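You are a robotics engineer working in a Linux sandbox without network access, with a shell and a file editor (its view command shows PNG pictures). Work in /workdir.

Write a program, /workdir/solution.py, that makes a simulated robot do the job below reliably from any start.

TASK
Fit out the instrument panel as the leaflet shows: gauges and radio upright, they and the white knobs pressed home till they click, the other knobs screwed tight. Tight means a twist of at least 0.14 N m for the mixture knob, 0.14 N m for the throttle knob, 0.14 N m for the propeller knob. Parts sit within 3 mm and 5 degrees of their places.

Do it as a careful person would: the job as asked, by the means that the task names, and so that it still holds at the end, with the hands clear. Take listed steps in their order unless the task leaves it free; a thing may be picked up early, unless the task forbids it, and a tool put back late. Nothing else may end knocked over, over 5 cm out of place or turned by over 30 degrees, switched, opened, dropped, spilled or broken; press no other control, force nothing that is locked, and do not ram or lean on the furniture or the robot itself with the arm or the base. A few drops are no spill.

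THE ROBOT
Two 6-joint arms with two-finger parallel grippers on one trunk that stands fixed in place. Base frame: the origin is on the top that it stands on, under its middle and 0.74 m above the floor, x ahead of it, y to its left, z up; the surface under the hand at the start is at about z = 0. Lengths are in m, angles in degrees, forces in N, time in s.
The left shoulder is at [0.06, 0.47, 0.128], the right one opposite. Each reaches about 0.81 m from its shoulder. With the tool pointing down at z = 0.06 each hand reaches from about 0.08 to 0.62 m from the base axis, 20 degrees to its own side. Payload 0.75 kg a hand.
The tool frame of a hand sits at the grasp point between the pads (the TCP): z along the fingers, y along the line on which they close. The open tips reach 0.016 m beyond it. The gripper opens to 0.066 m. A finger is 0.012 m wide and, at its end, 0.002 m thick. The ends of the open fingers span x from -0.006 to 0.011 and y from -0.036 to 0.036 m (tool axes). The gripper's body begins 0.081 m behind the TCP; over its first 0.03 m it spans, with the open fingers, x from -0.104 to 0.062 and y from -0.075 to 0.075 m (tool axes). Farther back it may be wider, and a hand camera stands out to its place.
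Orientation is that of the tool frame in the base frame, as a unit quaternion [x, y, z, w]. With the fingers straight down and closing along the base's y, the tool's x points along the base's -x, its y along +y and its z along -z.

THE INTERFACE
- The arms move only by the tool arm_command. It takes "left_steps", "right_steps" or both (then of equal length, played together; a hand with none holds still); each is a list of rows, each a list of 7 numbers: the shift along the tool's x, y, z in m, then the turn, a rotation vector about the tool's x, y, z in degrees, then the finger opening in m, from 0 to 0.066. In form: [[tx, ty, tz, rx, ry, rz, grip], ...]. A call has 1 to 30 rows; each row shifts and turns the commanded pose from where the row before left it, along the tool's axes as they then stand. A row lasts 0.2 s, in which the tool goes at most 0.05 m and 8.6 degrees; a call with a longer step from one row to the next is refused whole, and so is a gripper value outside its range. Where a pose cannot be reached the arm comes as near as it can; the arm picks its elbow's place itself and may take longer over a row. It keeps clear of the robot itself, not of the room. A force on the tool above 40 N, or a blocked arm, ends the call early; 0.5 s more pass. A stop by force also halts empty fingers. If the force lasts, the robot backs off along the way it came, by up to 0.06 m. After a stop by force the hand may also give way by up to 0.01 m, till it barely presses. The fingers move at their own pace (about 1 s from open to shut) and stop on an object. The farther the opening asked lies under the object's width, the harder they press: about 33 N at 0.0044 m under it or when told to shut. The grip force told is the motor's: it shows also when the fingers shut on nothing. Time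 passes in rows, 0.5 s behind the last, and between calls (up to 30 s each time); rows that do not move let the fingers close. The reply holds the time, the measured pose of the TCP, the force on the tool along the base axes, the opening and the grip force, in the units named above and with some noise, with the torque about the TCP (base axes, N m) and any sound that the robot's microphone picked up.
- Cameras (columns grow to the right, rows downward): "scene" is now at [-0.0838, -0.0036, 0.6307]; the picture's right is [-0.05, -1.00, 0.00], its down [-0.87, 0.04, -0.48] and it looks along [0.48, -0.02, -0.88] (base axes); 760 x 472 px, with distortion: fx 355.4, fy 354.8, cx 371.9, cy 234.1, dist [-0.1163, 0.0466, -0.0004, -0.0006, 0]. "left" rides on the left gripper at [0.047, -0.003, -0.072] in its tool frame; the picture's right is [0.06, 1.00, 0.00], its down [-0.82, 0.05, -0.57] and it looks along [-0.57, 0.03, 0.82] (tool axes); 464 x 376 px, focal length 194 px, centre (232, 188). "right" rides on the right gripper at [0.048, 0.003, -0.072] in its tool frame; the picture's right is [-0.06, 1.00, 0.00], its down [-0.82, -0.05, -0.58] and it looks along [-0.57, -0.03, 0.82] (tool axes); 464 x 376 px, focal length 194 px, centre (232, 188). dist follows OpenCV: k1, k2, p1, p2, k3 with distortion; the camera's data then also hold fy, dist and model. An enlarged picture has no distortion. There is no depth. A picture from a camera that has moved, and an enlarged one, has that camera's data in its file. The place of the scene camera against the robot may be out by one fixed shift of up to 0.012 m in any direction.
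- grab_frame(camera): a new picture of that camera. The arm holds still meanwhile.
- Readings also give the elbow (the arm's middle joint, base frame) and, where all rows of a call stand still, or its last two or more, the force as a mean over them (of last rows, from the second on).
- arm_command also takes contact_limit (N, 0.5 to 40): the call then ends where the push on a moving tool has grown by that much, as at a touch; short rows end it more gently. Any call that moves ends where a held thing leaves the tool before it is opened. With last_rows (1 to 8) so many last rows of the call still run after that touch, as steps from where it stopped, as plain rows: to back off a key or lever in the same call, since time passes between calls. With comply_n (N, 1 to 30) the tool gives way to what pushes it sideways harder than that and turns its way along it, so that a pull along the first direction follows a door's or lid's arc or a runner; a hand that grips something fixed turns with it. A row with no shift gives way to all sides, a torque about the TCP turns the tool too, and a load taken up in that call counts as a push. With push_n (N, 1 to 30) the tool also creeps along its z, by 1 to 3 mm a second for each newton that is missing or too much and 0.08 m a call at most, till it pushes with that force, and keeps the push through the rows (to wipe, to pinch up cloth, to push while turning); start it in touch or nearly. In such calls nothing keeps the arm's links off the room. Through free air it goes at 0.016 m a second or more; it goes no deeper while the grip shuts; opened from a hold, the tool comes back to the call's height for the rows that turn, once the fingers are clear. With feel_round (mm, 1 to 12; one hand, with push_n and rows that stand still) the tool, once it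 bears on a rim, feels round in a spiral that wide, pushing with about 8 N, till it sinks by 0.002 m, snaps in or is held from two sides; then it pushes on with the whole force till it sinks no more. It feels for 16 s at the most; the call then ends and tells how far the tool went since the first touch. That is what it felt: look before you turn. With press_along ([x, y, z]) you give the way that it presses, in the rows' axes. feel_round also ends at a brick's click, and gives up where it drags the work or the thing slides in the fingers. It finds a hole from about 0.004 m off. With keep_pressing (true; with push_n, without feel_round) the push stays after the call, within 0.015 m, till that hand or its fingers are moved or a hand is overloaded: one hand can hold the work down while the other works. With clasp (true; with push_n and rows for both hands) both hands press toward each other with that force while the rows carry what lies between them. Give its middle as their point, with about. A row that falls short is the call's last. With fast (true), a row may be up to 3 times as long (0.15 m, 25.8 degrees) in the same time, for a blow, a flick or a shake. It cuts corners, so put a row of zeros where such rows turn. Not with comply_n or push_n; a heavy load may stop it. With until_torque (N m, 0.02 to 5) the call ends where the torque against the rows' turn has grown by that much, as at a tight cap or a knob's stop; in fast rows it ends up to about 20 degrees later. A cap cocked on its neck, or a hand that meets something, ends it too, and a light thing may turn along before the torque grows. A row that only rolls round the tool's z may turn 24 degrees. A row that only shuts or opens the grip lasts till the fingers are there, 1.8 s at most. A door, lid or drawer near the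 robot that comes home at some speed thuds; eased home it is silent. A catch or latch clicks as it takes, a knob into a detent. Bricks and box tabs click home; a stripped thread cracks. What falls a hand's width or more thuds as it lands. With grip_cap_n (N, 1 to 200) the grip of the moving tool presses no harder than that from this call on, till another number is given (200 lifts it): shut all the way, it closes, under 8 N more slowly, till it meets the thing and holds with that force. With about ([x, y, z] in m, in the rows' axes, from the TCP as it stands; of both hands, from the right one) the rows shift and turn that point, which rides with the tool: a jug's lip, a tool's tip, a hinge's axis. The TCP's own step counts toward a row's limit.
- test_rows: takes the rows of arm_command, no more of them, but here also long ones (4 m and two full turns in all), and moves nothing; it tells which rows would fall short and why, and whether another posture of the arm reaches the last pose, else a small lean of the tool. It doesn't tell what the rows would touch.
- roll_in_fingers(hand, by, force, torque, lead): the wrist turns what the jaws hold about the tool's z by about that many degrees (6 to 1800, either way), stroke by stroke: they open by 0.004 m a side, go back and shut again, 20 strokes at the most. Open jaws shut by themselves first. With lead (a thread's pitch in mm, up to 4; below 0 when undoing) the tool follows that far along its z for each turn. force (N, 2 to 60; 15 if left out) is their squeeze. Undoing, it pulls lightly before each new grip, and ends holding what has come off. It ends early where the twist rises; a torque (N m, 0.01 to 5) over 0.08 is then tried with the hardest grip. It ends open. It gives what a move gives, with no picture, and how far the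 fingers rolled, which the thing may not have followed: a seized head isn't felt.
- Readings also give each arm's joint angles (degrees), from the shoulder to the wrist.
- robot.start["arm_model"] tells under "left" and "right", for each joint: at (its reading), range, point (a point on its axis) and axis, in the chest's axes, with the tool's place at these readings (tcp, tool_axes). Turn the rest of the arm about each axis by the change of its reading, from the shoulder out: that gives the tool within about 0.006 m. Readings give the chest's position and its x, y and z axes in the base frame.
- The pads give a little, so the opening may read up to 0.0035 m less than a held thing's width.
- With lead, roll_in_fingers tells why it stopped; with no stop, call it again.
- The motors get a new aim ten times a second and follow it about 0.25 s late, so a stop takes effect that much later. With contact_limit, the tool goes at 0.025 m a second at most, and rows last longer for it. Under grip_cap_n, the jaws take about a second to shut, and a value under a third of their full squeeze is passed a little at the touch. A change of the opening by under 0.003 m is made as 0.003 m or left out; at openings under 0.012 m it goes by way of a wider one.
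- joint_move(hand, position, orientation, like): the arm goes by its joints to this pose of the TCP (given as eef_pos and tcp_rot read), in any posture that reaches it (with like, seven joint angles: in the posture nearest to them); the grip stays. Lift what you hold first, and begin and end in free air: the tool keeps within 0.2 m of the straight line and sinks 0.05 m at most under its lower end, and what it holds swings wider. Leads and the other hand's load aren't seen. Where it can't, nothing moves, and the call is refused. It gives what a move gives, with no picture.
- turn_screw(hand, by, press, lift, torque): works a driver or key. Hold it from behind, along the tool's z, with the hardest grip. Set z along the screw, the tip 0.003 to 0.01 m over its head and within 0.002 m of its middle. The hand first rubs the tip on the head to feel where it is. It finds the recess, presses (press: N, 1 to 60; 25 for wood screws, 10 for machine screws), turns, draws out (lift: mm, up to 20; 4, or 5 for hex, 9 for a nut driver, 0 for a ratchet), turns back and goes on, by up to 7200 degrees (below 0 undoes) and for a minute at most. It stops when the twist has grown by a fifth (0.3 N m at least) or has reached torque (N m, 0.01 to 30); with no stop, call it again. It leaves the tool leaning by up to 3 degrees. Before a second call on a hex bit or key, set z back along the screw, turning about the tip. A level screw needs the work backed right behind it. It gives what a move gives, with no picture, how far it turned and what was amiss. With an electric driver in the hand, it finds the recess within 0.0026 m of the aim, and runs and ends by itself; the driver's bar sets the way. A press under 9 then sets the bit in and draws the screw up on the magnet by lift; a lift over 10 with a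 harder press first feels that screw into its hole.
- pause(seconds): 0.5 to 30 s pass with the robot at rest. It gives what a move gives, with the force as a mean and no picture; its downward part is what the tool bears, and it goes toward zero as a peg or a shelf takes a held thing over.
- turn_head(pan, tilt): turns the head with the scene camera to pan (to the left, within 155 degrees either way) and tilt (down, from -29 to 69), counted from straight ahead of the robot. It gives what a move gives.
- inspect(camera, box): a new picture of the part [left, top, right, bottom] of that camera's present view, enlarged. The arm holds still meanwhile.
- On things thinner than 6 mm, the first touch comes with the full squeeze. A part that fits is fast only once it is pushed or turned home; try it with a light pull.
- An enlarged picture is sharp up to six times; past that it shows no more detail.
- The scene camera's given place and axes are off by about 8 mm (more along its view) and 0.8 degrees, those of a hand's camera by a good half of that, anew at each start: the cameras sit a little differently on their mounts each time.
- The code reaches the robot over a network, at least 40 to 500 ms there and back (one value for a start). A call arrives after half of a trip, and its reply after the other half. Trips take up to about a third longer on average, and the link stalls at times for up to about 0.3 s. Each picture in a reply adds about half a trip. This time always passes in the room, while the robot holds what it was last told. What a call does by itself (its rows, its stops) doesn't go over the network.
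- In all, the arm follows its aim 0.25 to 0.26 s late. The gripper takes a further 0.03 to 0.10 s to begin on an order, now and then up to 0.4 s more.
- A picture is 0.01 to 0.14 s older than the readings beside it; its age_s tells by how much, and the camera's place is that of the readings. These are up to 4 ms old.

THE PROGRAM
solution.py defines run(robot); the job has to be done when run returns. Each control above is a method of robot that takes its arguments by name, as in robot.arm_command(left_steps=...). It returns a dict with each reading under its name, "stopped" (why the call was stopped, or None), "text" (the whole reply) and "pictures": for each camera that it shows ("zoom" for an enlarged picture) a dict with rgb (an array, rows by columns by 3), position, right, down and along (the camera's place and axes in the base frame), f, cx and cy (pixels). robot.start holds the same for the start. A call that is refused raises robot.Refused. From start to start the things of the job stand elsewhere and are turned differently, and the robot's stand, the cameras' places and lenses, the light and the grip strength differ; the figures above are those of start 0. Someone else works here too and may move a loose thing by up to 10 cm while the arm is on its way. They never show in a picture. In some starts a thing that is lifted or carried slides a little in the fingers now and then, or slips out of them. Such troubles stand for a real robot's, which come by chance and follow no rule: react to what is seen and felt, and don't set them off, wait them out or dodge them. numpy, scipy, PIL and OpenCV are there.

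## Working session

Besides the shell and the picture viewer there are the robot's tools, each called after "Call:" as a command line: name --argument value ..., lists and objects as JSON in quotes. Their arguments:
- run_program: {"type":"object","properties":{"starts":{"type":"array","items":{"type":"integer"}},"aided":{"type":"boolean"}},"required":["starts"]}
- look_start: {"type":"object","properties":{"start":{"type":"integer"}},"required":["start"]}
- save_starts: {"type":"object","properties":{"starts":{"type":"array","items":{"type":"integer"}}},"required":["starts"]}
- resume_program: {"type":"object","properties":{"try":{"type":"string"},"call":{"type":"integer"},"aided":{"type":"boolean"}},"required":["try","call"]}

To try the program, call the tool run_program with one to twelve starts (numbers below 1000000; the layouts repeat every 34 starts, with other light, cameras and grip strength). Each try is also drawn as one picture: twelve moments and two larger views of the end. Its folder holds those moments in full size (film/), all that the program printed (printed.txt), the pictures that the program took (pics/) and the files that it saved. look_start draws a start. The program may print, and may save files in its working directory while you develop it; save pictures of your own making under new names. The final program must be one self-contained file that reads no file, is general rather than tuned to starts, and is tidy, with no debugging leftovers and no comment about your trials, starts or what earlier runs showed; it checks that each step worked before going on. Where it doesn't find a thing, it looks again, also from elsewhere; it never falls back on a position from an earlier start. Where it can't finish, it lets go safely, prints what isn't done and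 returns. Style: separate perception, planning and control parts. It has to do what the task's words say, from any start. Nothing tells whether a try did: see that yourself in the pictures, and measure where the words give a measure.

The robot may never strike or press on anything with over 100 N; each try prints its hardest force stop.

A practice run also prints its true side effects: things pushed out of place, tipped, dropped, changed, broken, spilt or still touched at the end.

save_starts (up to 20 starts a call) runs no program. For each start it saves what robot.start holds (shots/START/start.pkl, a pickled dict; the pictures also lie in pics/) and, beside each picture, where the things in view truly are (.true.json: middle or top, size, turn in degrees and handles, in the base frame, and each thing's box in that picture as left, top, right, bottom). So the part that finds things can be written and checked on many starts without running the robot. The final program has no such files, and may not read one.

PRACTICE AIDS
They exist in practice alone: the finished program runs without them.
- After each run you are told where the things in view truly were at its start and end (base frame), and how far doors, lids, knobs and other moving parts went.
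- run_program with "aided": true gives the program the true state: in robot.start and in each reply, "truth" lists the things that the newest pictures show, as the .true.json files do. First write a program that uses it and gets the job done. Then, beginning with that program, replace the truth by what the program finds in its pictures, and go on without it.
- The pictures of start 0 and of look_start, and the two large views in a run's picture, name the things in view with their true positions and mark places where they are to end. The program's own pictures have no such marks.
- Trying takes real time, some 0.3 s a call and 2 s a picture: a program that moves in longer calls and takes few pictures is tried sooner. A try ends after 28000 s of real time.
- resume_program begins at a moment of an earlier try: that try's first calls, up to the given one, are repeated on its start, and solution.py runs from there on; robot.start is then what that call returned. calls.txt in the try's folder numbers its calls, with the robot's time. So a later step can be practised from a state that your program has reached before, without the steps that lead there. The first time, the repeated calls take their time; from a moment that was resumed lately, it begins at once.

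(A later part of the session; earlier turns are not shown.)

```bash
cd /workdir/src; cat 75_carry.py 80_job.py 90_sheet.py | cut -c1-200
```

```text
class Carry:
    """One leg with one part, from picking it up to letting go of it."""

    # Sideways offsets at which a part is offered again when it does not go in.
    OFFSETS = [(0, 0), (0, 0), (0.001, 0), (-0.001, 0), (0, 0.001), (0, -0.001)]

    def __init__(self, part, leg, scout):
        self.part, self.leg, self.scout = part, leg, scout
        self.arm, self.grasp, self.bench = leg.arm, leg.grasp, scout.bench
        self.held = None  # The part's pose in the tool's frame.

    def run(self):
        self.pick_up()
        if not self.leg.ends_home:
            self.put_down(self.leg.end)
        elif isinstance(self.part, ScrewKnob):
            self.screw_on()
        else:
            self.snap_in()

    def measure(self, frames, reach, spread):
        """The part's pose near the first of some frames that fits well, from an enlarged picture."""
        sight, fits = self.arm.look(self.part.corners(frames[0], 0.004 + reach)), []
        for frame in frames:
            fits.append(self.part.measure([sight], frame, reach, spread))
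            if fits[-1].share > 0.85:
                break
        fit = max(fits, key=lambda fit: fit.agreeing * fit.share)
        if not self.part.is_shown_by(fit):
            raise Trouble(f"the {self.part.name} is not where the hand expects it")
        return fit.frame

    def pick_up(self):
        arm, part, grasp, frame = self.arm, self.part, self.grasp, self.leg.start
        arm.grip = grasp.opening
        self.scout.bring(arm, arm.calibration.lifted(frame @ grasp.frame, Planner.LIFT))
        part.frame = None
        frame = self.measure([frame], 0.006, part.doubt(frame, 0.004, 3))
        arm.glide(arm.calibration.lifted(frame @ grasp.frame, 0.022))
        frame = self.measure([frame], 0.003, part.doubt(frame, 0.0015, 1))
        arm.glide(frame @ grasp.frame, 0.01)
        if arm.settle(frame @ grasp.frame, 0.0008, 3, (0, 0, Hand.TIP)) > 0.004:
            raise Trouble(f"the fingers do not get round the {part.name}")
        self.held = inverse(arm.tool) @ frame
        arm.set_grip(0)
        self.regauge()
        arm.rise(Planner.LIFT)
        self.regauge()

    def check_grip(self):
        if not -0.0052 < self.arm.opening - self.grasp.width < 0.004:
            self.held, self.part.frame = None, None
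            raise Trouble(f"the fingers do not hold the {self.part.name}")

    def regauge(self):
        """Measure how the part sits in the fingers now; it may have slid, or swung about their closing line."""
        self.check_grip()
        pads = shift(z=Hand.TIP - 0.005)
        swings = [pads @ turn(Y, angle) @ inverse(pads) for angle in (0, 7, -7, 15, -15, 25, -25)]
        frame = self.measure([self.arm.tool @ swing @ self.held for swing in swings], 0.005, self.part.loose_doubt)
        self.held = inverse(self.arm.tool) @ frame

    def tool_for(self, frame, above=0.0):
        """The tool's pose that has the held part at that height over a frame."""
        goal = shift(z=above) @ frame @ inverse(self.held)
        if self.arm.kinematics.ease(self.arm.calibration.joints(goal)) < -4:
            raise Trouble(f"the {self.part.name} has turned too far in the fingers")
        return goal

    def carry_over(self, frame, above):
        solids = self.bench.obstacles(self.part) + [Bench.CLUTTER]
        self.arm.travel(self.arm.calibration.lifted(self.tool_for(frame), above), solids, self.part.corners(self.held))
        self.regauge()

    def let_go(self):
        arm = self.arm
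        self.part.frame, self.held = arm.tool @ self.held, None
        arm.relax()
        arm.set_grip(self.grasp.opening, grip_cap_n=200)
        arm.rise(Planner.LIFT)
        arm.reset_aim()

    def put_down(self, place):
        self.carry_over(place, 0.05)
        self.arm.glide(self.tool_for(place, 0.008))
        self.regauge()
        self.arm.glide(self.tool_for(place, -0.002), 0.004)
        self.let_go()
        self.part.frame = place

    def line_up(self, offset):
        """Hold the part just over its hole or shaft; gives its home as seen from here."""
        arm, part = self.arm, self.part
        on_panel = inverse(self.bench.panel.frame) @ self.leg.end
        if lean_of(self.grasp.frame @ self.held) > part.MOST_PIVOT:
            raise Trouble(f"the {part.name} has swung in the fingers")
        arm.glide(self.tool_for(self.leg.end, part.entry + 0.005), 0.008)
        for _ in range(2):
            home = self.scout.panel_seen_by(arm, part.solids(arm.tool @ self.held)) @ shift(*offset) @ on_panel
            arm.settle(self.tool_for(home, part.entry + 0.004), 0.0005, point=self.foot)
            self.regauge()
            if np.linalg.norm((placed(arm.tool, self.foot) - home[:3, 3])[:2]) < 0.0007:
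                break
        return home

    @property
    def foot(self):
        """The middle of the held part's underside, in the tool's frame."""
        return placed(self.held, -self.part.height * Z)

    def lies_below(self, height, home):
        """Whether the held part is upright and less than so high over its home. In touch it is not always seen well."""
        self.check_grip()
        with contextlib.suppress(Trouble):
            self.regauge()
        frame = self.arm.tool @ self.held
        return (frame - home)[2, 3] < height and lean_of(frame) < 6

    def enters(self, home):
        """Lower the part into its hole or onto its shaft, feeling round if it lands on the rim."""
        inside = self.part.entry - 0.003
        self.arm.nudge(self.tool_for(home, self.part.entry - 0.007), self.foot)
        if self.lies_below(inside, home):
            return True
        if lean_of(self.arm.tool @ self.held) < 6:
            self.arm.feel_round()
        return self.lies_below(inside, home)

    def offer(self, goes_on):
        """Offer the part at its place until a test says that it is on; gives its home."""
        self.carry_over(self.leg.end, self.part.entry + 0.02)
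        self.arm.heard.clear()
        for offset in self.OFFSETS:
            home = self.line_up(offset)
            if goes_on(home):
                return home
            self.arm.rise(0.014)
            self.regauge()
        raise Trouble(f"the {self.part.name} does not go on")

    def snap_in(self):
        home = self.offer(self.enters)
        if not self.clicked():
            self.arm.glide(self.tool_for(home, -0.001), 0.006)
        self.press_till_click((10, 17, 24, 31))
        self.let_go()
        self.part.fitted = True
        for _ in range(3):
            if self.sits_home():
                return
            self.press_on_face()
        if not self.sits_home():
            raise Trouble(f"the {self.part.name} does not click home")

    def clicked(self):
        return any("snap" in sound or "click" in sound for sound in self.arm.heard)

    def press_till_click(self, forces):
        here = self.arm.q.copy()
        for force in forces:
            if not self.clicked():
                self.arm.press(here, force)

    def sits_home(self):
        """Whether the part has clicked and is seen at its place."""
        home = self.scout.panel_seen_by(self.arm) @ inverse(self.bench.panel.frame) @ self.leg.end
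        self.part.frame = self.measure([home], 0.005, self.part.loose_doubt)
        distance, angle = gap(self.part.frame, home)
        return self.clicked() and distance < 0.003 and angle < 4

    def press_on_face(self):
        """Press the part with the shut fingertips."""
        arm, tips = self.arm, (0.003, 0, Hand.TIP)
        touch = self.leg.end @ self.grasp.frame
        touch[:3, 3] += self.part.frame[:3, 3] - placed(touch, tips)
        arm.set_grip(0)
        arm.glide(shift(z=0.008) @ touch)
        arm.settle(shift(z=0.007) @ touch, point=tips)
        arm.glide(shift(z=-0.003) @ touch, 0.004)
        self.press_till_click((17, 25, 33, 41, 48))
        arm.relax()
        arm.rise(0.05)
        arm.set_grip(self.grasp.opening)
        arm.reset_aim()

    def screw_on(self):
        home = self.offer(self.thread_catches)
        self.part.fitted = True
        tight = self.run_down(home)
        self.let_go()
        if not tight:
            raise Trouble(f"the {self.part.name} does not get tight")

    def thread_catches(self, home):
        """Press the knob on, turn it and try it with a light pull."""
        arm = self.arm
        arm.nudge(self.tool_for(home, -0.005), self.foot)
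        arm.twist(160, until_torque=0.15)
        arm.glide(shift(z=0.009) @ arm.tool, 0.003)
        return self.lies_below(0.004, home)

    def run_down(self, home):
        """Turn the knob stroke by stroke with a light grip, then firmly against its stop. True once it is tight."""
        arm, sunk = self.arm, 0.0
        arm.relax()
        for _ in range(16):
            self.regrip(home, sunk, -160, 15)
            start = arm.twist_angle
            at_stop = not arm.twist(160, until_torque=0.12)
            sunk += ScrewKnob.PITCH * (arm.twist_angle - start) / 360
            if at_stop:
                self.regrip(home, sunk, min(arm.twist_angle, 120), 200)
                if not arm.twist(arm.twist_angle + 14, 0.5, until_torque=0.3) and "torque" in arm.stopped:
                    return True
        return False

    def regrip(self, home, sunk, angle, squeeze):
        """Open the fingers, roll them to an angle, centre them on the knob and shut them again."""
        arm = self.arm
        arm.set_grip(self.grasp.width + 0.011)
        arm.twist(angle)
        goal = swung(arm.tool, -Z)
        goal[:3, 3] = placed(home, self.grasp.frame[:3, 3]) - sunk * Z
        arm.settle(goal, 0.0015, 2)
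        arm.set_grip(0, grip_cap_n=squeeze)
        self.held = inverse(arm.tool) @ home @ shift(z=-sunk)
        self.check_grip()

    def give_up(self, planner):
        """After trouble: stand what is held on the table, and take the hand clear."""
        arm, part = self.arm, self.part
        arm.relax()
        if self.held is not None and arm.opening > self.grasp.width - 0.0052 and not part.fitted:
            arm.rise(max(0.0, 0.1 - part.corners(arm.tool @ self.held)[:, 2].min()))
            arm.reset_aim()
            part.frame = arm.tool @ self.held
            place = planner.place_for(part, arm, replace(self.grasp, frame=inverse(self.held)))
            if place is not None:
                arm.travel(self.tool_for(place, 0.05), self.bench.obstacles(part), part.corners(self.held))
                arm.glide(self.tool_for(place, -0.002), 0.008)
            self.let_go()
            part.frame = place
        else:
            part.frame = part.frame if part.fitted else None
            arm.set_grip(self.grasp.opening, grip_cap_n=200)
            arm.rise(max(0.0, 0.12 - arm.tool[2, 3]))
            arm.reset_aim()
class Job:
    TRIES = 10

    def __init__(self, robot):
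        self.robot = robot
        self.arms = [Arm(robot, hand) for hand in ("left", "right")]
        self.bench = Bench([arm.kinematics.shoulder for arm in self.arms])
        self.scout = Scout(robot, self.arms, self.bench)
        self.planner = Planner(self.bench, self.arms)

    def prepare(self):
        for arm in self.arms:
            arm.reset_aim()
        self.scout.find_fixtures()
        self.scout.survey()
        for arm in self.arms:
            self.scout.calibrate(arm)

    def fit(self, part):
        """Carry a part leg by leg until it is home. Gives what is amiss, or None."""
        if isinstance(part, PushKnob) and not any(other.fitted for other in self.bench.parts if other.name == "radio"):
            return "the radio is not in"
        amiss = "it does not stay where it is put"
        for _ in range(self.TRIES):
            carry = None
            try:
                self.scout.locate(part)
                leg = self.planner.next_leg(part)
                if leg is None:
                    part.frame = None
                    raise Trouble(f"no hand can take the {part.name}")
                carry = Carry(part, leg, self.scout)
                carry.run()
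                amiss = None if part.fitted else amiss
            except Trouble as trouble:
                amiss = str(trouble)
                print("Trouble:", amiss)
                if carry:
                    with contextlib.suppress(Trouble):
                        carry.give_up(self.planner)
            if part.fitted:
                break
        return amiss

    def work(self):
        try:
            self.prepare()
        except Trouble as trouble:
            print("Nothing is done:", trouble)
            return
        for part in self.bench.parts:
            amiss = self.fit(part)
            print(f"Not done: the {part.name}: {amiss}" if amiss else f"Fitted the {part.name}")
        with contextlib.suppress(Trouble):
            self.scout.park()


def run(robot):
    Job(robot).work()
# The printing on the dials, the panel and the radio, as one PNG sheet at three pixels a millimetre.
SHEET = """
iVBORw0KGgoAAAANSUhEUgAAA/AAAADkBAMAAADN3tItAAAAMFBMVEUAAAA8PDx4eHi0tLTr6+sojNeCPhLmfQAeqjzmyADIIyPa2qiMw+i0ln08FAoAAABc
Hn4vAAA+VUlEQVR42u29f7Bk110f+Pn2zOi1IHp9zh0HyVDx9L3PtcjBC2ONU4mrqFjL2sVCFWQgNmsolmj/iAXForRUYefJLHZbIdYbSNlvbS+2tbvlKeMs
XkSFMa5doHCMTNiChNLM4NrECpXp2yMtwo797vl2j23102jud/849/fvftP9JHveqak3/eP2veec7+/v+f4AjsbROBq3z6DDetDmX/7CGTz9ph8fHu35bQT4
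vxoBwMY+AOBNj9zqnAf8ytpExUeArwc7cA7n7Ys7P3Hgezkhwzl1GTT0XzF72Pu+y7eMyrM9AE+8E3C0+RYBfAx24J/s3Bm/fP17Dni3rZtTnDx1Cb3TlwCS
lxvkp3wAJ09dAuBsTg8MBL2VSsCnxRwGA+mt+wFvH1V9+v++/QC38hQAHe2VAsh92YndzkalLw8wXvNXb/vhu9O3n/jkW39GfdMDvl8L4LePlycMBcTEoACQ
foUA/pZ455f+bok0XvjR6Tc54E/8SP13//7sskBHhhCUASD5zw51eCol9swrb2m4/0LFhy/84vvXva7ja4X72eZvLy6xzzcZvAmYTfve3LTk1vMuvTyAd0JG
zIA4IfieXk7D3zz3C9Vf/Olbf63W8N28VX4wH66X4k+cvbXvi0xVCAgjZT6YAmIA/XJRPOuI5cTELgwAy1mawQ9esS8WKbvvR///Yi14b1kObK6X1bfD9cR4
qX0OJjmuCmMA/bKZ0ASLevEwjGWn85oHoxf76UZsjHdbIf+yyfhOStXm2VHbJef+fSd67bmAyWp20RAGROz3hz6MAoBJMiWZAIBaxsC85+82f/+L+nABT60K
ijPscOdzGxstV2xg9NZOeKYB8atpyfiAe7jaPXkqJvCK+WQUv7b7vLb4yelj+fefXqMcO17lTmhRUEh/tf3G//zKxvZ7d/Ofjc/n32/v4B2f6kBcpxXLpEZK
AtA3Dxfwbsh5Lp+ZagiAdNiB42/+KI+S/RndvAzgSZDqndpKLvm2NQqyCoqXNhNJd9BgTlwpf/bR/fz7n8U+bnZR8GaqeQnmUAGPmQYgfoHMLR4yAOqk2X8R
i/jlnf8i5h9ixPzBhxJx/8b3Hyrg2WkBvLQv7CyA8eP5z/Z3C5y+D+BEB22+CNgKWX+I2r2Ygq+myPXdDvuD/mg/2p83PfmJUxM/lV3ze37bbtQI+NO1KXhV
drwZ1HK5AQPU4Rjhn18B9tsuGvd3AfzY7zQipneVJcg/MLbloxFOGOTt8eEBfpgjaW2mw2lOEnbgQJs/CHwUAPBrw9QujF7JdwUPAlg8uotfnDbrU+dxLiKp
jVH2hf0ufnMewLl2rd7QsEmdJ9W6MMvoP7po1OtHGAPA8bMtEhVFVh76JYWKDtOcN6zyqq6TY5Ed9icCw2IUwb2sPv8BsDEGgHe3wB0AsBvz090MY93P/znf
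DnjhOjVZdeT0MSwfb7poEfGEE83k1Ulld3E4BK8BQGa6YHSoCknYOO+/uhJZ73X+ufkfYNTfBfDCtB3u+/Hf/cxb7CZ/dzPvG+14pjqfheX0bZt8InFLNJD8
huX0GTSpBDx3IWbSwaEAnqwhm0fGIplYwPfchnlvRvvy+OtrGfn8Mwvr1Xl3K9xTkO5WXrbf2YFTx6osDNqdFGdTom6U8Xk8qeYwZuZW2fUFzjgwhxNTYh9t
8shYfGeqJ5nT6K2Z88IH6q/ZH1mAvfBjXSZ2bhSBPXmxD2yci6GevmoEfB0vtyA3phvBAx/dabpsZ7+EKCXNDgiLOjTI84p0oswU8IZrh7v4zhCAFOzLPOAH
PgByG3hQTPD/RTGKyFFwEjw3P1mvf5d9YRuFF1aLGpVeVQI+XkCdt8RKuMk0nWYzwe/X8J7Cl6NaktdDwOhhcXeKB/E9LUDvMCw6Y234HOoXrXbDAHoD00rw
< truncated lines 326-364 >
...8RFrbD7X0MvlO0GDFmgYzjdT7dTxDTHdRlQijKuVdEMyj1Joanv3gKMet04DWp3MW4p2vRtn8aVKwVfbNhJ0KqE7UWmwNUitt
dEYq+geVCC7PmG5Ez5btkqIgxXGtDDSM1rmCW2L0QECWTZqgAPjjT0Hqzh5UhTVHWuYAFEe/2UUmoG93hN0H3/VbuR+8NYb8M3+Y+/wbed/9+TYz3LgZHcyu
Qqja/NKGlNHCgAk0ONLaI9Wd4/sYIWQV/giXKXqfIOkBkjYd149/bQBoIbauOGi2INcFjkQOwe/K+QRCVGEnsMoD0hjhJMddUuVuwwMiwb6Ep0bLzCKe/szY
BmhvpCly28D4iSdy1//hT3wMAPDgxfznx/9t7u0vP9lm2iacPQlGquuj4oEEiuUSrtYxS0CqvfUn3QFrQ4OnOU4a33sWUt2ypdYFQtqP2naKMMgZUNw4iWrd
ccWswVqS18qUsVGYlHHqvC06u1nHLbrtt8jCEhX6LlKKX4wV4/e+1LQbT3zq5wAAv/pEwYGSf9vdoxkl29TzdIvmXEeqU+tKqSuJGIj4ygodpQHIHkjN1H+q
BIKqjlAuOn4Ilq0301c3haSmX1QcsFRbESYR8sdx5RKAO42dma7ZJy6tyY0+Dn7kaeDtO0nhLplhwMDOU4VffOJj+An8Vvkc79w2QBK5hNr5aeyoT5OspO5w
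/GrjjYIajLZjby+zVGOXyoOOKmcCBT+JtWRAgnAmJAjIWKukEnTid/LXiNQgPVcjjzLRoXaQUvz+BED41BAN+152Wqr8okdj4EXLzHf3AeC3i89+8QlzBudL
i33xyTPAxmh/d2ME4Ov/oMUMT8oBpqfvVKE2dbDjw+kQ3WqdT+LnSD3o6/HBZGRtinOatejIKs1VebrVGj6qSfoBpqjV98YAJDCKB6pSslap+hrIBhq96Xw9
qpBK5EIFUPbPZw/sm+z4TklPJTu+miGIu3xm7VLWQkMWhkEAYxk/GUALgRQPbjl23tFVPDDRwTN4eBzDDyUIanospMIOBM9ajD1lfjHR6tuQnxQr3OKpjgmC
fNjdwU10mYhZzsNnzKmlnkBeMfFq8wvDAh4ZIABoQCCFYKkizEJEQjmXBSkFDdYl6mIUe2dlfPUcAmLK5/6sSsalGDcwJt/lrzk1w+ikVNq4v90sfZvs+AkA
0c0GSBB2hPxyiGI2qzWCeT1gciS/Od3G++sUUTQeNlSxHmFHkUAXKxlAmQrqUsqqucnVGXAFNxH6hisCPkx5E8SIn+8C81LLTCPzKap+UK6Uk2BmNuDORTl8
buKw28h7ZT0hl2ZvtrkMRRrJz+6Z7bYOjEvhIUMITCo9xjLaFUMaBTVUYISUMDhbev54Hu1MlR5XsZFBkKdMBr7WydnKUWZ1NdxRKPdHjtorq1+BEWczT7ak
Fa2zS0Gkk1VqXpvdORetrHaXGBgGTPaOYpQYEgMKcpaGEQMxLCw5B44dr2mg1Zsr2NH+9tgy+v5ivLPoqjzV0K5MeJjf3Z5+GQ4ODgCulQUuiBHLu4PMngUC
Qwas8gH5JmQ2wiELp7FEPfTbLJrmw9eO+z0egwGDMXbGyyhgddRU1jpm64N8Qz++zeD5d4De91CDXbieRjmGAWNMvi2KMRBjxOTDtYQhhsEwYkw3lcxu6SpY
6D99Cn8IfP3sZ9+CcX/RAvsOjcpNaZLeV1Pv1GrB7mqpndA7tu2R2HY9LTsDjrVgklcM8zmOOQOI2k0cQPm9Ensrm3sofLvGz4yxrTFqgzrI1Xtcr1jWcCUv
gQ15ZqUJFZRJ0i8RfFL4UZoWFDKA4QN45cC9U3h147gA5AtjVI+vX0DP2wZwthFBriDf5qt72aF05wkrjkjulIhZn1U18dO+BAfv2bN6irdj44A6MV14AGmx
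xobnfOgMzp8B0GzEn7Y6Cuct3E7KTmLChL4KV7lFYaf8jHpilkgB7eOVNI7bAnce9MEAr0++/Um76rbkoB1g0a+ob5odNxhRbOnSw08rGa06LnV1KgMNFq8g
wL/nMx4AfcDTgf3JG117iH7xbOOF2wB2xtvob9fzu6eyTD4NguiigNmWGtoc7vbNl3MWCfdfQYA//S9vAa3NT6pHNx75N+0X7izG2BmPgXGt2y7r/CNPXeXu
rJ4swyLPrLXnYHl8KlYjnSdakQRYpevu1pU7HgKTyY8c7PcbN/71R/kbuwWwlc14bPexs8D29jawPd5plSCeVipD8fZ/rbXt1qasNqUVouooQq6NF3RLnSRo
a2k7mu7r/JO5Ew18k43jwA1MUGh26oRMw6kL8eGoYOZCfEfFZa1zDh0F/PaPnKoThf/Dh/Gnb8JnL354/Fm88S2L73/LZ4FtfPb4+KU/+W++9if310lTrTUN
rCpsIvrfm558zV94QNATUggc8b1w5iLwPYW9KYSHAQPiuw5RjugdTxU8j703AEZfnZ++tKVkMnvDZH66eIrbO9OoyJMbsBf0FMKpszl1FIxxBtdO+c7AdxqS
DcZjVCXbk2uMEzK8oLc5hRP2VEVc0Mpl2HHgrvefLhuelx09cwTyrAs19WBwbIigp2TqQrIZF1cuAPi/a9jrxsMf+sgdT/2gfti80RGM/if91KcfwM//uMbv
/+Ddi8/XRjX0PBoYu/PBzYiTh1OtFSlIL+wpyPwu6PCYhmKtEE6BQEIACIynXJXJtnWdQdGpRjo64FNaQa44wVyXXBfels4dqRY8L87gijO4PsTeNe/mVLsI
RA/m2teb5CmRJifCuc+WWkB4WsHdY9LhscGU3OCkkkGxkiN5wYrLnfVidZyy0yUCNBRIu4q0htFaiZkpMVToAXehzbjVeFDN9GcB+umLAKD/ew36G//HHU/h
uxps8klEcdGBcBSqamAMEHAcZC0+KcjEAAiu+hHMfM7mUXuDSZGcwwmuTm1McTB1Kp3OwSWT61asq3rHKzFMSoNgHE0KWhEcZQr+3UwXoyE2zn2x1FKeXHEU
aZAm0iCtIRVZIuR5atWAtwXLe+/PwktZA5SJjA9IwICZGEx8iMnG+Vm3RRQifbFaY3vABGRD8hQ+5BseBEYruoiv1yn1Mkn6CUueEDn0AR9mGhVkClghyPed
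lIy7pXfGDZ72y16+JF429FEd+xhe8p0zbiouhhX+GZaosFroswIUaZCSSSEMkpykkkN/46EvfqREuDreUUaEhMaU/Fby5QVtuasG/HtiaZ0is32ygYpOA1hB
DENMIQxro4sL4/j9DBiGQn/nxxThrvsB/HSltRNTbXFzMtARSZ/EVQ6ztImzN9izNRJqHYBS9LlREnZ9aeYlsNNVPhwFwzZuziT6DpVONsRQTKvXH/qPGx/8
ZJljT2IOEvG2KlnxQ/ddIL1qwA+nQOKtJw1yJT1S0oOCpiH5xWc+qlLrv44cVi2ekrhxdaM11+wZ7XrWEcZ9xU+6tbfjPFY4Z85Eb1NeIVLdzo4L04oEUmG7
Jol0lrN3eud3pyWKj29E8VTKaLqJ/Sf+z5Wz+sipYGfkueRpzBwFwFEsNPQBRzG0q8ote0cAkog7fqp0+5/+fLK+KK8pLj2ul3B7kjLUYMLXfpVyDlWnngPI
neeSzNwEZMl9SnAnV9mAe8mgjZ1jMYBTJskH81efh6rwYVjS4ngx1fxp//z3rhrw9nzu2BgAenGlTgJIKzHsDG0yCTmAdivoL0H9CrilxyVkDRJ9PObqqpGE
VJmxlp9ro8jyWk/HYx0715NDKd468HWdCMquywHQ8woNxBQAcnXtsr68C3BFwI6NLlDxVLRbUgSesc6QFQMe7waQBuGQQiRGSYwx5ABifJAqH0FZEX9HPa/O
gEEdB/CS/K9nUyZbT/BF1iL1KFGAtNNN+6XothMbB5reveGwiipemiStimUGBTgN/az7ADX67gwprhdjw5UD3j7rVQo22MnE22LA4rNWYiaMcFJs9Rvv+byW
MLDvp1TzlbPAWMVVu6W8Pxc5hZ7OP4dj8AqIopTBmFzyfFjpJZTfgMuMqhZu2aJnQQAgDGYKUHGjvhgn06uKRuA8I1Jzj1QZDCcYvxi0sznGqk/3eki0Ozcq
chRyorSRooEhC3D2GcbP4/1rsyK+itd/+c3p6795ka9Totk1uiNKPZZ1+ljOTIFQigwzvERxYoEq5h/0hqZOl8gAXnwG4MOWkiA7L5PK69iSU0XPdSXHTkv3
UeKeOARffVSvz+urxM5NZDd5Q59T1b0AWdX/v3IwLAPzYmaPX4LCU6YeSV6SjELkF605lTHnbEp3NU8MOiejCNvcwxyjYqopS0FeWfKCEpdHsvxsLIEpyp2h
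1dDLN4m2RFAtaZ4BgEdWD/j5uwEv9cKRCqxLYcAqrRBPMUJm1vL4xt+pbFyajm+34GfAKAAaY7HK//3coKwUYynTplgEQn0qf9VvGyU2UxFfg+q6KaX+wBHq
p/5gBWHOT2ziFyDfh5QO6EwmdKjRUB2uHvAQ9IDw/0kIzCQULxRngClvCO3mMsL+xz9+/PG/k6E8qT4NeCm1E4A3PoWvPSXA8ZJh03QCa0Cxb0UIBLb6tIY0
NC9o5vHWRVUCfM3Oa7ci6NRzEQjBemgYAtj+CqlAMI7XKuTJU8itgtzCVqxBxEeAH/7AEOGUHohdCtbdBWHF5EZb0fM0HE/IS47hCDf+ePz+s7tVnD3zmXH0
nffjxP3W2tEKWjNXJGJerFXWtdiK5W7kvVEwPVcxyFOcN+e6CkfhrWhdKn+sqFQlxZNXUdm05ylL5K4YS/EisxyJhz7nu+WNARTyqAx5ykSrEDY5GzjL6efr
APwNIJyiZw26nk2iMsIwHPpR6LYxRoxhGJOo9hvAjX/LP8WVhrhd1Nmvm7NvNnL++MdZXrz/RQjwyRdx59d+6kX88Ceb3DeUO1dnCCSqsClgA8M6MEIqYCad
4a66xpjLe3kM4NNgAgMBTKHPZ2XJAZ133glD2BgDA2PEGDMVw4YFxuQ71AUF1/0QKPJ68U3AhgEjwsJiDBfbPY5XbsXHwZbywR+dArjHxoYro1jUxAhTaFjJ
TBgShGRICZtB0vZvDODGj384c7cbBWPu4x+GeQu+70928YH78Tq87nUvPYXdNwFvWLyu1FL6RsHzk6kzFNzEJJwJhAIELyH4KsKJEu4JAqYwl2znVJ9e9u57
OqN0XRLsPQ2Dq8Alc5WzzX/5b1U6CU0uwlomIhOhAACTzwqCyWAWYjKQiconrgUI80KepFAHVCZKGCELBzSYCQ0oKIQ2bAJAf7UiPtZFnv8MAOBPL6B3+tob
TPjsUFp7K26+y7rfs6jovK3++v4CO8D2zngMYDHuF5ScGx/PvtsaXp0eZDlnNj9X8fHJIbpUpgdw8m994fQlrG+8E0BLo6rSeH68/G86svrIksd3AGLCifED
47duVNSCaLeLtz0a21hggcX2NnZKHqzfKSjnB4E7atB17+mnu8Ede1fCdcLdMuxFx87YkdAbr96YSwD/ot0X9yGIbyaT5Ki5aUKjCrnetr1xmOV4HBX5rpMS
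kwMG/a6te/yKxr0AsOEuA3g9WsdE4oSKX/4MAPSWsBnutv8VNJXfflstyBfR1YuxNU3GNf7aVtuucTT9jtyijZjT4dsSJyrrPy455gDw0H/YW4KJ0YOvW72I
T/wNmz8/BIDw33284w91VM+w0GTSedX9TUIetSmTv1V2i7nLUq/T3Dye/jInPnpv47+dVzD/cbN4cYbLSYFyIXArsM998c7fuND5Lpun7vit83jXqgEf587N
ozzzhzsyoTjBbZ+Lnpb6sYBtRNVHH300cnoAcJb2zLScz/ztPNz/oZH/kN/O/715q7w6IVxnQ1ZF6t2LjfAjr16i8/Yzb7rwEyOsGu5p0qSNv+p95WzHH/6+
pewPoLv7DcB4MV5g0V+UkuQvlgleD5ZmX07T/vTy5P0qBuQHch81dl2EHlRjdblXUUwEM6eK1z/0c/PdRWfVdXOMJ/Dg6hNwEsDbLivD8Ds6SvhPXweAO0rw
+spTzUqtFe/bhWSaG2VzgFS7YVHU7BrLiufLJS/eDAD/Xx5TrjUqCDU6gB7Mqo9yQ6MrEPF/+8lHP4a6KkgVBA/sX/jG764P8PMAQA8T94FOtDV6SZ2u9iM2
Qqs/Rh/j8RiLAuTLv5LEQ9hm/FDMg5vLhakK1iR5Bndn05Ok5u5Umz834YpfyMard4GuJL85BvDEx3l9gMfHp8AwRO87ukzpbuDzx1DlR2y25BcYYzwuZ0pf
bDDJK4KZiqJdJTvdcNnFqnl+qQk5CvOp3Zg6+VbpVZC/3gU6k/wzALD/5nUCvh+ghyngvr8LwQMvqdOVYURfaf7poipj8kYNujguAK1b3EI8U2hvIUfTsiel
S4/MVr3V9Gqzpip/8lUAUN1IfnMMAP015ACngJ+/ZzoMAfTubZ0SPQ4ATx2rLGgpF1vUO/QB9Mf9RtUuomXbb6EF34UdRPGP3cd7DrZfFZaG4QrlruGYcD4G
wHhfB8hvvgPA6r12ecDj3qhS3bFfb5uS9d3c7H+sEiLNJN8Htov+mzqCt8HGui1rTKwSpZcyeQ7YPd5GSeXAL6aXg7LO6R2osujQkdk/Y7dsuF7Azz/pWYhv
/XqjUNX3jOyLP6qpQnexCezj/o515Cz6CfDrCJ4GAaBVa4ELQxows2ZVQCq3744lt8vm4eeCgPNJZehZq74BDed22YvWdVlGvxaCzxU/Mr8avfjuz6smY1m1
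6DRfudig3G1jsd3fibz240aCB8y0U+0z8TUQtjGGs1UU31/CJElsecppHY7Kn7nbhP2Z00ry29caHU7ea96xPoLPV736eMTjw4cbiCcNEvpAHRxuNGt3kYN/
0SbhEU4A0u01LsTQEGg7V8rf5tvtKvJeh17LoyKxk3ctOcM84rK24qdRyisA+BdOI4FFSW1rIfg84F+Mzg6GeLBWzNP7LvxN+2q/dpe4gdnvjNFf9Mfj9HCu
nuDBgDPooNKamdN+rvPXeaT6PAD08uv8WjuKoaRuCuUKR9lIITQG+95rsfChRgcFb6yR4At17j51xYL0XfjUtVqF/ve+0UzwbSQPjNGPbfk+MG4EmO5yTifc
wa9fEPJfVQC9Ls+M/knbLQJTVjfNLIebYpOcwya/YyTl97/tZ+r16L8StUaCLwB+/sv2s18CfvO9lazucYDoLAAsGhbWRPLj/nZ/MR7DEv1i/PuN1f97qlMl
CNMhyrLomP+E1l7eHn13q4VlGEChTrYphPKbOMe8YXwnAGxMeVGr2j8//uHnR+sj+GJly3svAcBHLgDY2ClGe2p99zkAL42mAO4YN+3xjTrI97f74/52H8DY
qnffM29T3ErGc6+gE+lSblf1eO6/9e55zNv27nnMu+cxb/u9+vUXtz37fvsxb9u7u2Pwh877aGWS10IMd0hk/xQAfORjWDxUrc8/P8Y+PbA+gi8WMZ6/55+d
xrBnwfbwp3P6Enlff8Aq/Q9/P/BYM2XoWrUewHiMRd9ac7/UokjLhEHeXu4i7eYgRN7etEPEEIBgi2QLW4j+6eC/TN9sVfWV7iZ98jIe0qWDyXw8xkOP7AKL
hx4p03SwPQbwm49g9efwNRSP7/zlaW8/csF8+z13v18l/rM4fxr4tJxtZPQAwLWdAxfbGC+AhS1uelHatamWUhBE6FymT0p8+wBbVuzhUUzt7SJ38J3jjf84
AoDF+x4KMv7mnovgeasAffAbo3Ux+oqy5ff+pLdx4WK0Sw+8uA3g105tjADg9b9iL3np57A/bt3h2kKX/aRFx87ie8wBKKz0KD3FYQ71nwDQMGU7Kj9Vw10K
A9/7j3Y/GJPCO//15jSRp29NzrD4HV9Y2yJK1avnv/mF7UhAvxB9NPou66pLcp5O/VC7p9vcqPHcWa9NfweLnfGNbjVNhGtdoN4QYuhQ4W4TYqnSBncUulb4
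n/8vGaT/9IkgGj+VFgPb5/n6FlFuVDD/8N0xlApYoeL0yH/VhU75ybfXiHgAfSzGwPh6J2ZrfMBxK/041BtMYcJDhXs4sU6cyvnoKYBJx/tkbYqYzDfCUfxx
/3OncHgUD8iXoxc/VPji9yLL/Y4PcCcyffJipTW3iEC/A3RbWOgDSrgk60lBhLrnx65qMBBVqKQ02s6+NMtUpjKpvJxeqOCOj6wR7pWNCuTR6MXPF8g14v2P
dVOKhCuNugV2sGNpf4mDVEIUS6nS946bdDU7/GETmnWG1jvrdRkFLybzzIej+MUjQxwy4CGP7gLAAwUN7tv6AHDHTldluAbyY+xgDNy4vswBukS1OGINWrsW
+isu9Nkd7sogd7YrFiWXq2XxnTtlyEfytP+utcK9pjWJfPnXAVQ2x95/pPtWC98oWnU76PcX28D177m4FCObGNt9JGb3pC21i/8yUbxVOVSeJy3ducl5omge
RfbSzgfXC/e6njTy7KM4sVH48Aafxf5SkSvCyAj6yGczHo/H108v2Q5S2BJZ4sRT9lRGzMsDdym64m39tvZU02qi3031vAsA+u9aexn02vZj8qjS74xV8Gh8
9OyXllyXGH0j0e4XABb98WLn+m/8xkFSpALOe2oOnGa1Eshb/SzzAQEH6ffgbE63v4FRCvkHTvcfGa59/r0GmJndvA2Gv/+l5bfaABl23x8vML5++kC97CTg
1PVmeOmuwGtR8NN1mIPynrnzxMW/TuH+o1954oPrh3tL6Jm+699dAG78zk8Ad/zD0welMH3Xle0nT5wFgCeBu/7NaT54/zUnZDjDSznH2cs4FAM4+ZrLuLWU
Shpc2cR4gf54PjykmXdwepGC0K2xVZqezvGAW5zzCrJWV7qHr7D5rArwq7J/rGT8Jtyjo3E0jsbROBpH42gcjaNxNI7G0TgaR+NoHI2XdWQdODaoUQtrRP41
UjCR78VEUQc21CBzTfmWStj+gYaw/X186yTZIP7KxGfbFUPbpwtHAQ8yU/bBENb2/iaeXDS7xsVG/cGSh8ZrsPdqdU7Gl0U7EH2QmYDJLEd3OEPSQHI9KWG7
aaSQTm1tI3M61/PCy/avowATMOBqBL4NdAx8G0m4d30IIPyL6LOK4Qz3GNrdYzguxPjQbtTOyJNLtiLZVXbcOGR+CudU9R6RJ8IgL7wclcHZm3v2wZDLnlwC
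OQOjXTsRG/zYWLE2CtjcO6auMpzh3jUPgAmYPLkUrb5p9LzwMsiTS84QQPTahoSI8kGeGO3uTeEMrzK2VPsRrePabR3uTQHywsvalUsAeWJ60dQOBfBahwCg
b0IrQA0uw3EUlEy1BqDkmlYA9kgDuAn72bQSkfdsG+AoDI1tfQPDpEMbSCFRhNqEtb5ZUZ89BpQWAFoH8TH8zef0nr04JB0C0ANF8US0AtAc12yfs0daMbTe
i37KIKUYurXapA6BZA1hPD+yVTumIAXS4RRaR/UTpBmTyFM2uV7vAdB6L1mwqHk8tbWNXpnvM0GMIUdBK8OkwRDDpAUwJirKPgXEcFPZBwgcJcZmMxrDUfFB
sdXv06+oKSk9dvDDVspnAMYYSHoEynYijr11C4mkd0F8X6Zl6sraMYCt4a+jCByJcFvS+zowpq1al6PEcHJNNKvkJ2KY3MNh9SpDMFdnZ5SaaQlmnoYguKI9
bQ/A+STCKQQwPnmDBgpjaJmwo/QUCKeO0gBvwoj0tPBro68Yuo1AGQAm8FTApgeEE9JyFeAkpjq4oj2tZsDVljNEuYQzcpX4VTGEeDAhT6lZMQ2yHpejGYXT
rAAOpnSfzs2ZlATTM6qN/wRTR+mpZO+dwL5te1dI8bmDOjFQgPjGqmYS/R83q2BATMBNoYWKFIzxrZpiJtG1YphhSME3Ptf308zDPmo9ZfvhGWPjH9LfScA2
Equ1WI5wXmWSmEcs1a9XwbItFU/emGQn7P8E8e0ONk7Hj7YnizEJHFq2d4WAV7nYQQaRAgSkCFSholJrdXrbwSPHwJIlSvJrVbs/CqXflhA0etDyp8uSgEl1
Bny+o2pmIunuxG2BpbWsCi257LUBnlBMRbLN1IRrN5wbpxetLF2gJEZa5quGjMgu0R8qBcXywFeJzURL4UtitqbrT1ap8sjROLhqSlT1rDUrd6XsBFIIGo0S
Wn55pBoaxdax+k4w6UwkVIdASwKKK7paUnc8yqfulqdGh0TxSgpiHkx6BflJqnkD62FrzRnuDAteHubcxncbfy+NqBrU10DtgIyM9Y5e3X4qQIDE1invjCxP
ISpx7GUwvVajJrDtbL38g7vutQAanBQsarfjcqy+6meZHKpWBw5le6lGMkunFgYdkh1PkaMQJIDSGgwfvVTpzCgwXbE3lYDkJavQWb2aG4iNki7N3cRLF6pV
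edQh5SQb3mHM4odTvXhYThOXiZ9bj9jtZ0BpT60zP+x4dk/SpvYeKWEYVp5hKPTOkNoTYAuBDziOTBozt3VPFb2dGgbEm6qkDwqruiJjas8M26RG9pOt5eXS
VkRW3KllhPYiKGnCBAQ+VrK05Za5kAKg5uidgQQ4DMBDUhlPDhAwQqPIvWwFV1STZODbjq6NdO8UE4C0TpPcSuXdqUmxU7H+1K7pkEbYdXdjJUwDARMgnQg1
8VQ6jgSsIFzO/2NnHjvmlkrs40i9VutV5itYvUbkFREAxialTRiOAkOMmUwjn2eHzEAxhSuEo7RWBqlCE9+GEnX2aRlSMl0sos52mVgvSkE0Nw8TLZBrqFs4
MlrI8zy9hFaffKRjIWDIORyKB5JyTRLMTtldeQO5lwHjw1gXmQAIpuBe4+74BT91cO2+VAYWWkWZU9KwNXra3cS+tDSxiO8M4gd1uDy8HKfB+2Bo8LGyZmpO
qa42IlXILFLg+QCAmTjkDKfrBzwp4ZPJOvwtO6vA9usOo2RwS7atWWKBKVgLwqxiZ1m+eTOk1gukhSsJWmr5zLK2M29Oetahzt0cLiYCVmDqPFiJCiwTfYAz
FmFAYOkq0GqN7rtehT5K6ZLEzztcDs5Y47uXzUKqpWmtCoRILSr1sh4Gim8kXStrUM7JNiyrHslyOimatOWWrAJOdO11unB6+UnEy1f2oQqGra9+ZUMXBDXV
7rkiz1UJjVJkSBeEuzqoIRUfhdgXqlPlLJW/AVUI8dxyuJX7kOvmrhXWkOSA7lCUO1LQGUexQIO2PISrMSWFSYEAVfBKcH2WOwGkQS2+uSWnx5Weqq73MYX5
ZTesxOsPbM9ZzDk0zx3BGJMBPNuFtehLnaWAqd98U+u/mfjcjaUrHHSvYhP2AOJMiak6eZXOd6tS7owatNq5qwW8Qvj05RzXteel3ABz1bzXnCMBDQBsNQbh
DtShzGTCyfIlj2yR0iDLE1T+tUR+gk6EWoBE8PQlLhN6IqL1QSk+c49DkfEGkqV4KDCp5oPXxhVIVvCagognINasTD1qSUFwF46+Urd2VzJTdi466whXy3Bo
yXKkdH6qwMC4nVojc8bk+SAfkv8mS/H5FQhBmDTpyhAMAASn+hSBUmnhZnQ56+9T8aJd0lFUdc2epyVlqEK7EiYNN9olR0VO/640QspKMUEc8L2cJmVxNiHN
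3E5Yi4zc1og5Ia3djLTJIJYCAHLXqd4dz7IY4QFs9IjVeszQc1TIx5Krt4CrBKen9p6F3tKqWfUzQ8+JzXbhgZpZXXhLycQMnexX1cRp24A8B30Gcolqb97z
tNpjArzZoFPRKQOHCMKRtaKudVUQErzSROE8QqHr6G1lTRUrypTjtOEhw2OCAcFxsPdcQeXRW2qtp3PHU/+N/W8ex9pCw7DSyCgwpAF1HFpj8zmQ21a01bDS
WbPAhqw4DhA8yxrJV3yq2u5LzGVdEWSR3lxr67shx0GnSHSZDnUyd060O9WBzKOLHQfhswm6JBOI7qgUB0MNmTWf/ATpCoDwekFXIBc4lLh6YQbMADAhTMgQ
volw4kL82FMnrGAAMwTAYkiJmdZ70IxBOIkmbxhiBhAOYRQA4dB3ldljG/4oNY44BoyxTx/wSRObfmIESG4uBkAwtY9tjUrlAQCZDLSYqT2TE7ZUJq2lkIVv
AsKh9ewbsRGngMwGHEytkmQYCAYM4ysEvZvN90tWQGLdoWIAcxMm5J7Bmos3Us6xQirKUjLWY0oKSTpUHCU5U8nfthQq+3PQ0DA0DByJivxmUqjiyoXVnh5S
9klJdlKUOBVNx+QymDpIap1NDYuWmFlvi2KQS6GaRelS6QSiHKhkpq1FkTIrkJkSJmWgDXQUGfGy1vE7GkfjaByNo3E0jsbROBpH42gcjaNxNI7G0TgaR+No
HI2jcTSOxtE4GkfjaByNo3FLY9UhvDbSTKZuwOgNAyY3SrkircSP+2xHdUmnbsDxT7LBPI5K67wFDEBrGJP/XHxPfACOCji6bTBzKzM6PQQM9IbikxvM3IBB
rkxd2J8EDNKbUw8wEt8pnH7LA/54FeyEbPAHuTGsxHDyrjFZ1vEghJtzN2RoL2THJZjABxxXCXxb0TLa9XDuhRwlH0s2zMgZAjLhngeImrBNr9+bwlOATGxd
RZk6mz4A51TI9hcYfMEDxFwqrsdRIQOOF/iON/iCN7gM8va2hrA/GVwG3ReVN73K9k573/qA71XBbsvz7rOvXADa8zzPBchzAcfztrxWJsJJghsRoD2Fnquy
TbfjUR17rpB06CZHA64GtBMFvUU3kXx1CiCqfkR6WLhblHocxT4KdPax9iHRB9rFbTNqWozGGbpxCYHkvaeApuxdmZAbTtMougECdpR7WauAtXYvT5Qz8GGE
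9MBPat2JXwgzEh+OUtcRMLmuT1p8OFoxD3w4Ss0RZMLPk1sgOIZgql1nWotNsOG+rMXMQ3IDDq7bWxhAfHIdxbYixG0K+IAd5dntUwwzDDguvUlKfHK9esAH
Qc81E5y07xgswZTvI2gJpo4mBEFvEDBMT2euCidFlhHw7A3qOcikpwdqroKJLTSMgGdv0M9CJkmJnHTOwElIUK6zQCkfAiCsFCswBychExzLoqy2z5jeDhRf
3T9+cinJcwGAYHIpZoYIJpPupTbtdYYVFKYwhQwt1ESzR4GvcQVMC+K46m1bOKVUZc3qzGIMVFyoU/Iip70I6bc64OP8Hko2MU440flEqw6WQkxvaUIV1TDh
momQLQvD5Qurkg4rYrUlvjhCQ1Ac1ktAWnKG1pyQ/k0C+Mxmqux2CrdVMm0oWcGlr1WTOE4Ht1ugXHlt/BOVnYXOJL5EsBYcVs7aKxzw4IhMVX7D18IKudG3
IEXlf9k5UNF+qMgHnN12DpzGIka2XgRb4BwM5uoAziLJ0yoXCLJZylfpH2LrcOelFpDWnsgICrnNAa+STW/l4I0ynmHrK6j6r6tZgM6WpOY2yz99AFXgkWVf
nGp3EcVTkpZsNRB9G/W6Pt4IO8mkLi65J84sgoUzj9N96zGn0LJJwXEcGIAcrUI+mbkw+lwrU+DOpNMflDFJpZUSYfJMIynqqB0FBkHP1lt95hUMeNKOChmE
dM+jLOfurFrHJZPIU5WFyDilU03Yy+tvnlUFHSdKS5vGn1tLTJO6Oit4nBwx9mGTEhKrGUFl9NM4Vy9b5QDkRbmrTk9uV8Bru98qU+N1aQlPOuHZMFPizUrx
y/G1pWMRCWxevvhZCBFkwr2q7ga2nqkGKjpjmfldlO1ikbHgMhVENWQCCEjLGnvBvLIp3u63stVtradl0N3GjWpZSFQFElqqdLeshWXyzJUHhi3Ap25eAQ/s
58aUJE9UdHPmchUD0lBB/JMc/sXmHEFYg20BxtshTfV4tTJveyiCXwXFB9uFvSlOaj0F9mwPtRBRdnrV8yYzyStqkds0mOhcfei4BHw4KRl99hfil7uJEdS1
1wDmpErUQ13kCjOBXDpjLwh83AajUqtPey5mi/t21uoLBaqSFmP1N2BpMe3bHUWRc0iqyw5Rvr+NLhoDCrG38nYx6Ho1PjZSK6oamjOcl4dt07kAle03kspp
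59rb6YqbiuXxCreN07bXSEvOcAXQlxjM+e1uuPGtiNhKoApU0mmJVPYazk3z9nHV1/akIRUVaz3AXmQK0YGjm6llAKpy6sYyDL/Kr0fItb4iFZZvyt2e9a0P
+EwbRQuGgzHBtHsmVxO5WgabqBuy6EqJwenXpngKp3F7UXsD4A0IhODpS+k28tJKV3yqw9DRvpbsJG7mGDEVWqNSqp/DuTuZEgRtSyPJnN9VFMymbLHD25nV
Q0MhTFqM5ItLdrRz4702gDCS2u6tpJW9fVQKKql32CwY6riIZLBWC2eCNQRaQUGimqi3D+CPtwlOik9omQDwcKm68PHJiAbImTlqr0iozgwyj+t+1YFOeOBB
Zw010gCDXLBtkSSAjmI9ynUyKcI+Fca6HThp9Cw8cHqR5wa2jYae3Q4enDrA8yA+H1OAjmEGgTNzWiqZJtKBok6pwgNMho6Tax5iweD0JPwLOA7kaa6ZiFJs
lEu2W1RsbTgI/wh0UsnTII/1VZDj0EvPRWTLVXYCJbodYIaxC0dYuTMltvONGeopwellHBm3IcUrgCGs1Ndw8mQsOwN2NLUdXnGZdaiZ7wJmCkDlGvgohCX+
WipabLSCmLyMp0QBJQ11HRqwuMlVbdsloWFtT+dirQOBUgpBVv6Qxs3bltWDlcr1ool8qOK/gRA2+jRlIlF+RGgMZMIQEzImAgQAEIQcX2UCBoXiF6hUJvZd
OAmBYJMRwPZwCyJWYwwgYgIA3AsBBPbv3L+ZXpTezuzBGCZ/EyZgMQYQfxDdHgEUhT5kogAzEZgBhG8D512FpuW4gQ/H3Ts2mDAc92rPhUHAIC/0u9bWba3m
eTRegUMnLq6jcTSOxtE4GkfjaByNo3E0jsbROBqv0PH/A4wNcdLIGUd3AAAAAElFTkSuQmCC
"""
```

```bash
cd /workdir/dev; ls; cat build.py; cat t_plan.py; cat t_find.py; cat t_none.py; cat ed.py
```

```text
atlas.py
build.py
calscene.py
camerr.py
camerr_005_start0.pkl
camerr_006_start1.pkl
common.py
dialposes.pkl
dials.py
e1.py
e2.py
ed.py
exp10.py
exp11.py
exp2.py
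exp3.py
exp4.py
exp5.py
exp6.py
exp7.py
exp8.py
exp9.py
expbase.py
explib.py
fing.py
fit1.py
fit2.py
fit3.py
kin0.py
lib.py
log.py
mkface.py
mkworld.py
mont.py
ov.py
pan1.py
pan2.py
panel_ortho.png
panels.pkl
radio_face.png
radio_fit.pkl
radio_fit2.pkl
rl.py
scene_005_start0.pkl
scene_006_start1.pkl
t_cal.py
t_dims.py
t_ent.py
t_find.py
t_find2.py
t_free.py
t_kn2.py
t_kn3.py
t_knob.py
t_leaf.py
t_list.py
t_mv.py
t_none.py
t_panel.py
t_plan.py
t_press.py
t_radio.py
t_radio2.py
t_radio3.py
t_radio4.py
t_rep.py
t_x.py
trace.py
trk.py
worlds.pkl
# build.py            -> dev/lib.py only
# build.py final      -> solution.py = src
# build.py dev [only=a,b] [resume=RUN:CALL] [extra.py ...]
import sys,glob,os,pickle,base64
os.chdir('/workdir')
parts=[open(f).read().strip('\n') for f in sorted(glob.glob('src/*.py'))]
def join(ps): return '\n\n\n'.join(ps)+'\n'
open('dev/lib.py','w').write(join(parts))
if len(sys.argv)>1:
    for a in sys.argv[1:]:
        if a=='dev': parts.append(open('dev/trace.py').read())
        elif a.startswith('only='): parts.append('ONLY=%r'%a[5:].split(','))
        elif a.startswith('resume='):
            r,c=a[7:].split(':'); d=glob.glob(f'runs/{r}*')[0]; S=pickle.load(open(d+'/states.pkl','rb'))
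            b=base64.b64encode(S[int(c)]).decode(); parts.append('BASE[0]=%s\nSTATE="""\n%s"""'%(c,'\n'.join(b[i:i+100] for i in range(0,len(b),100))))
        elif a!='final': parts.append(open('dev/'+a).read())
    open('solution.py','w').write(join(parts))
from rl import *
import time,json
WORLDS=pickle.load(open('worlds.pkl','rb'))
class Rb: pass
def world(s):
    st=pickle.load(open(f'/workdir/shots/{s}/start.pkl','rb')); r=Rb(); r.start=st
    arms=[Arm(r,h) for h in('left','right')]; B=Bench([a.kinematics.shoulder for a in arms]); T={}
    B.panel.frame,T=WORLDS[s]; h=Head(None); h.whole=h.sight(st['pictures']['scene'])
    lf=[t for t in T if t['name']=='leaflet']
    B.set_leaflet(upright((*lf[0]['centre'][:2],0),lf[0]['yaw']+90)@shift(-0.095) if lf else find_leaflet(h.whole)[1])
    W=[t for t in T if t['name']=='radio knob']
    for p in B.parts:
        t=W.pop() if isinstance(p,PushKnob) and W else ([t for t in T if t['name'].startswith(p.name) and 'radio knob'!=t['name']]+[None])[0]
        if t: p.frame=upright((*t['centre'][:2],0),t['yaw'] if len(p.SPINS)==1 else 0)@(shift(0,-0.012)@p.lying if p.name=='radio' else p.standing)
    return arms,B
if __name__=='__main__':
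  for s in map(int,sys.argv[1:]):
    arms,B=world(s); pl=Planner(B,arms); out=[]; t0=time.time()
    for p in B.parts:
        o=p.name[:4]+':'
        for k in range(4):
            if p.frame is None: o+='?'; break
            leg=pl.next_leg(p)
            if leg is None: o+='NONE'; break
            o+='%s%d(%d)'%(leg.arm.hand[0],leg.grasp.tilt,leg.merit); p.frame=leg.end
            if leg.ends_home: break
        p.frame=B.panel.frame@p.home; p.fitted=True; out.append(o)
    print(s,' '.join(out),round(time.time()-t0),flush=True)
from rl import *
import time
PATCHES=[((x,y,0),(0.36,0.5)) for x in (0.12,0.47) for y in (-0.44,0,0.44)]
for s in map(int,sys.argv[1:] or range(6)):
    d=f'/workdir/runs/007_start{s}'; L=pickle.load(open(d+'/log.pkl','rb')); T=L[0][2]['truth']+[t for x in L[1:] for t in x[2].get('truth',[])]
    h=Head(None); h.whole=h.sight(load(d+'/pics/012_scene')); B=Bench([(0.06,.47,.128),(0.06,-.47,.128)]); P=B.panel; P.frame=find_panel(h.whole); z=h.sight(load(d+'/pics/015_zoom'))
    f=P.measure([z],P.frame,0.015,[.01,.01,.015,1,1,3]); P.frame=h.level_by(f.frame); sc,F=find_leaflet(h.whole); B.set_leaflet(F)
    t=[t for t in T if t['name']=='leaflet'][0]; print(s,'leaflet',round(sc,2),mm(F),t['centre'],t['yaw']+90)
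    views=[(h.sight(load(d+'/pics/%s_zoom'%n)),(x,y,0),(0.36,0.5)) for n,x,y in (('005',.12,.44),('006',.47,.44),('009',.12,-.44),('010',.47,-.44),('013',.12,0),('014',.47,0))]
    for p in B.parts:
        t0=time.time(); p.frame=find_part(p,views,B.solids(p))
        if p.frame is None: print('  ',p.name,'NOT FOUND'); continue
        c=p.corners(); c=(c.min(0)+c.max(0))/2; t=min(T,key=lambda t:np.linalg.norm(np.array(t['centre'])[:2]-c[:2]))
        print('  ',p.name,t['name'],((c-t['centre'])*1000).round(),round(wrapped(yaw_of(p.frame)-t['yaw'])),round(lean_of(p.frame)),round(time.time()-t0,1))
from t_plan import *
for a in sys.argv[1:]:
    s,name=a.split(':'); s=int(s)
    arms,B=world(s); pl=Planner(B,arms)
    p=[q for q in B.parts if q.name.startswith(name)][0]
    for q in B.parts[:B.parts.index(p)]: q.frame=B.panel.frame@q.home
    sol=B.obstacles(p)
    print(s,name,p.frame[:3,3],round(yaw_of(p.frame)),'panel',B.panel.frame[:2,3],'onpanel',placed(inverse(B.panel.frame),p.frame[:3,3]),'leaf',B.leaflet[0].frame[:3,3])
    res=[]
    for arm in arms:
        for g in p.grasps(p.frame):
            for sp in p.SPINS:
                T=p.frame@turn(Z,sp)@g.frame
                qs=[arm.calibration.joints(arm.calibration.lifted(T,l) if l else T) for l in (0,.06)]
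                e=[arm.kinematics.ease(q) for q in qs]
                if e[0]>-10:
                    rooms=[clearance(arm,qs,g.opening,[x]) for x in sol]; o=np.argsort(rooms)[:2]
                    res.append((round(float(min(rooms)),4),o,round(float(rooms[o[1]]),4),arm.hand,g.rights,g.tilt,round(yaw_of(T)),np.round(e)))
    res.sort(key=lambda r:-r[0])
    for r in res[:7]: print('    ',r)
import os
os.chdir('/workdir')
def sub(f,a,b):
    f='src/'+f if not '/' in f else f
    s=open(f).read(); assert a in s,(f,a); open(f,'w').write(s.replace(a,b,1))
def cut(f,a,b,new):
    f='src/'+f if not '/' in f else f
    s=open(f).read(); i=s.index(a); j=s.index(b,i) if b else len(s); open(f,'w').write(s[:i]+new+s[j:])
```

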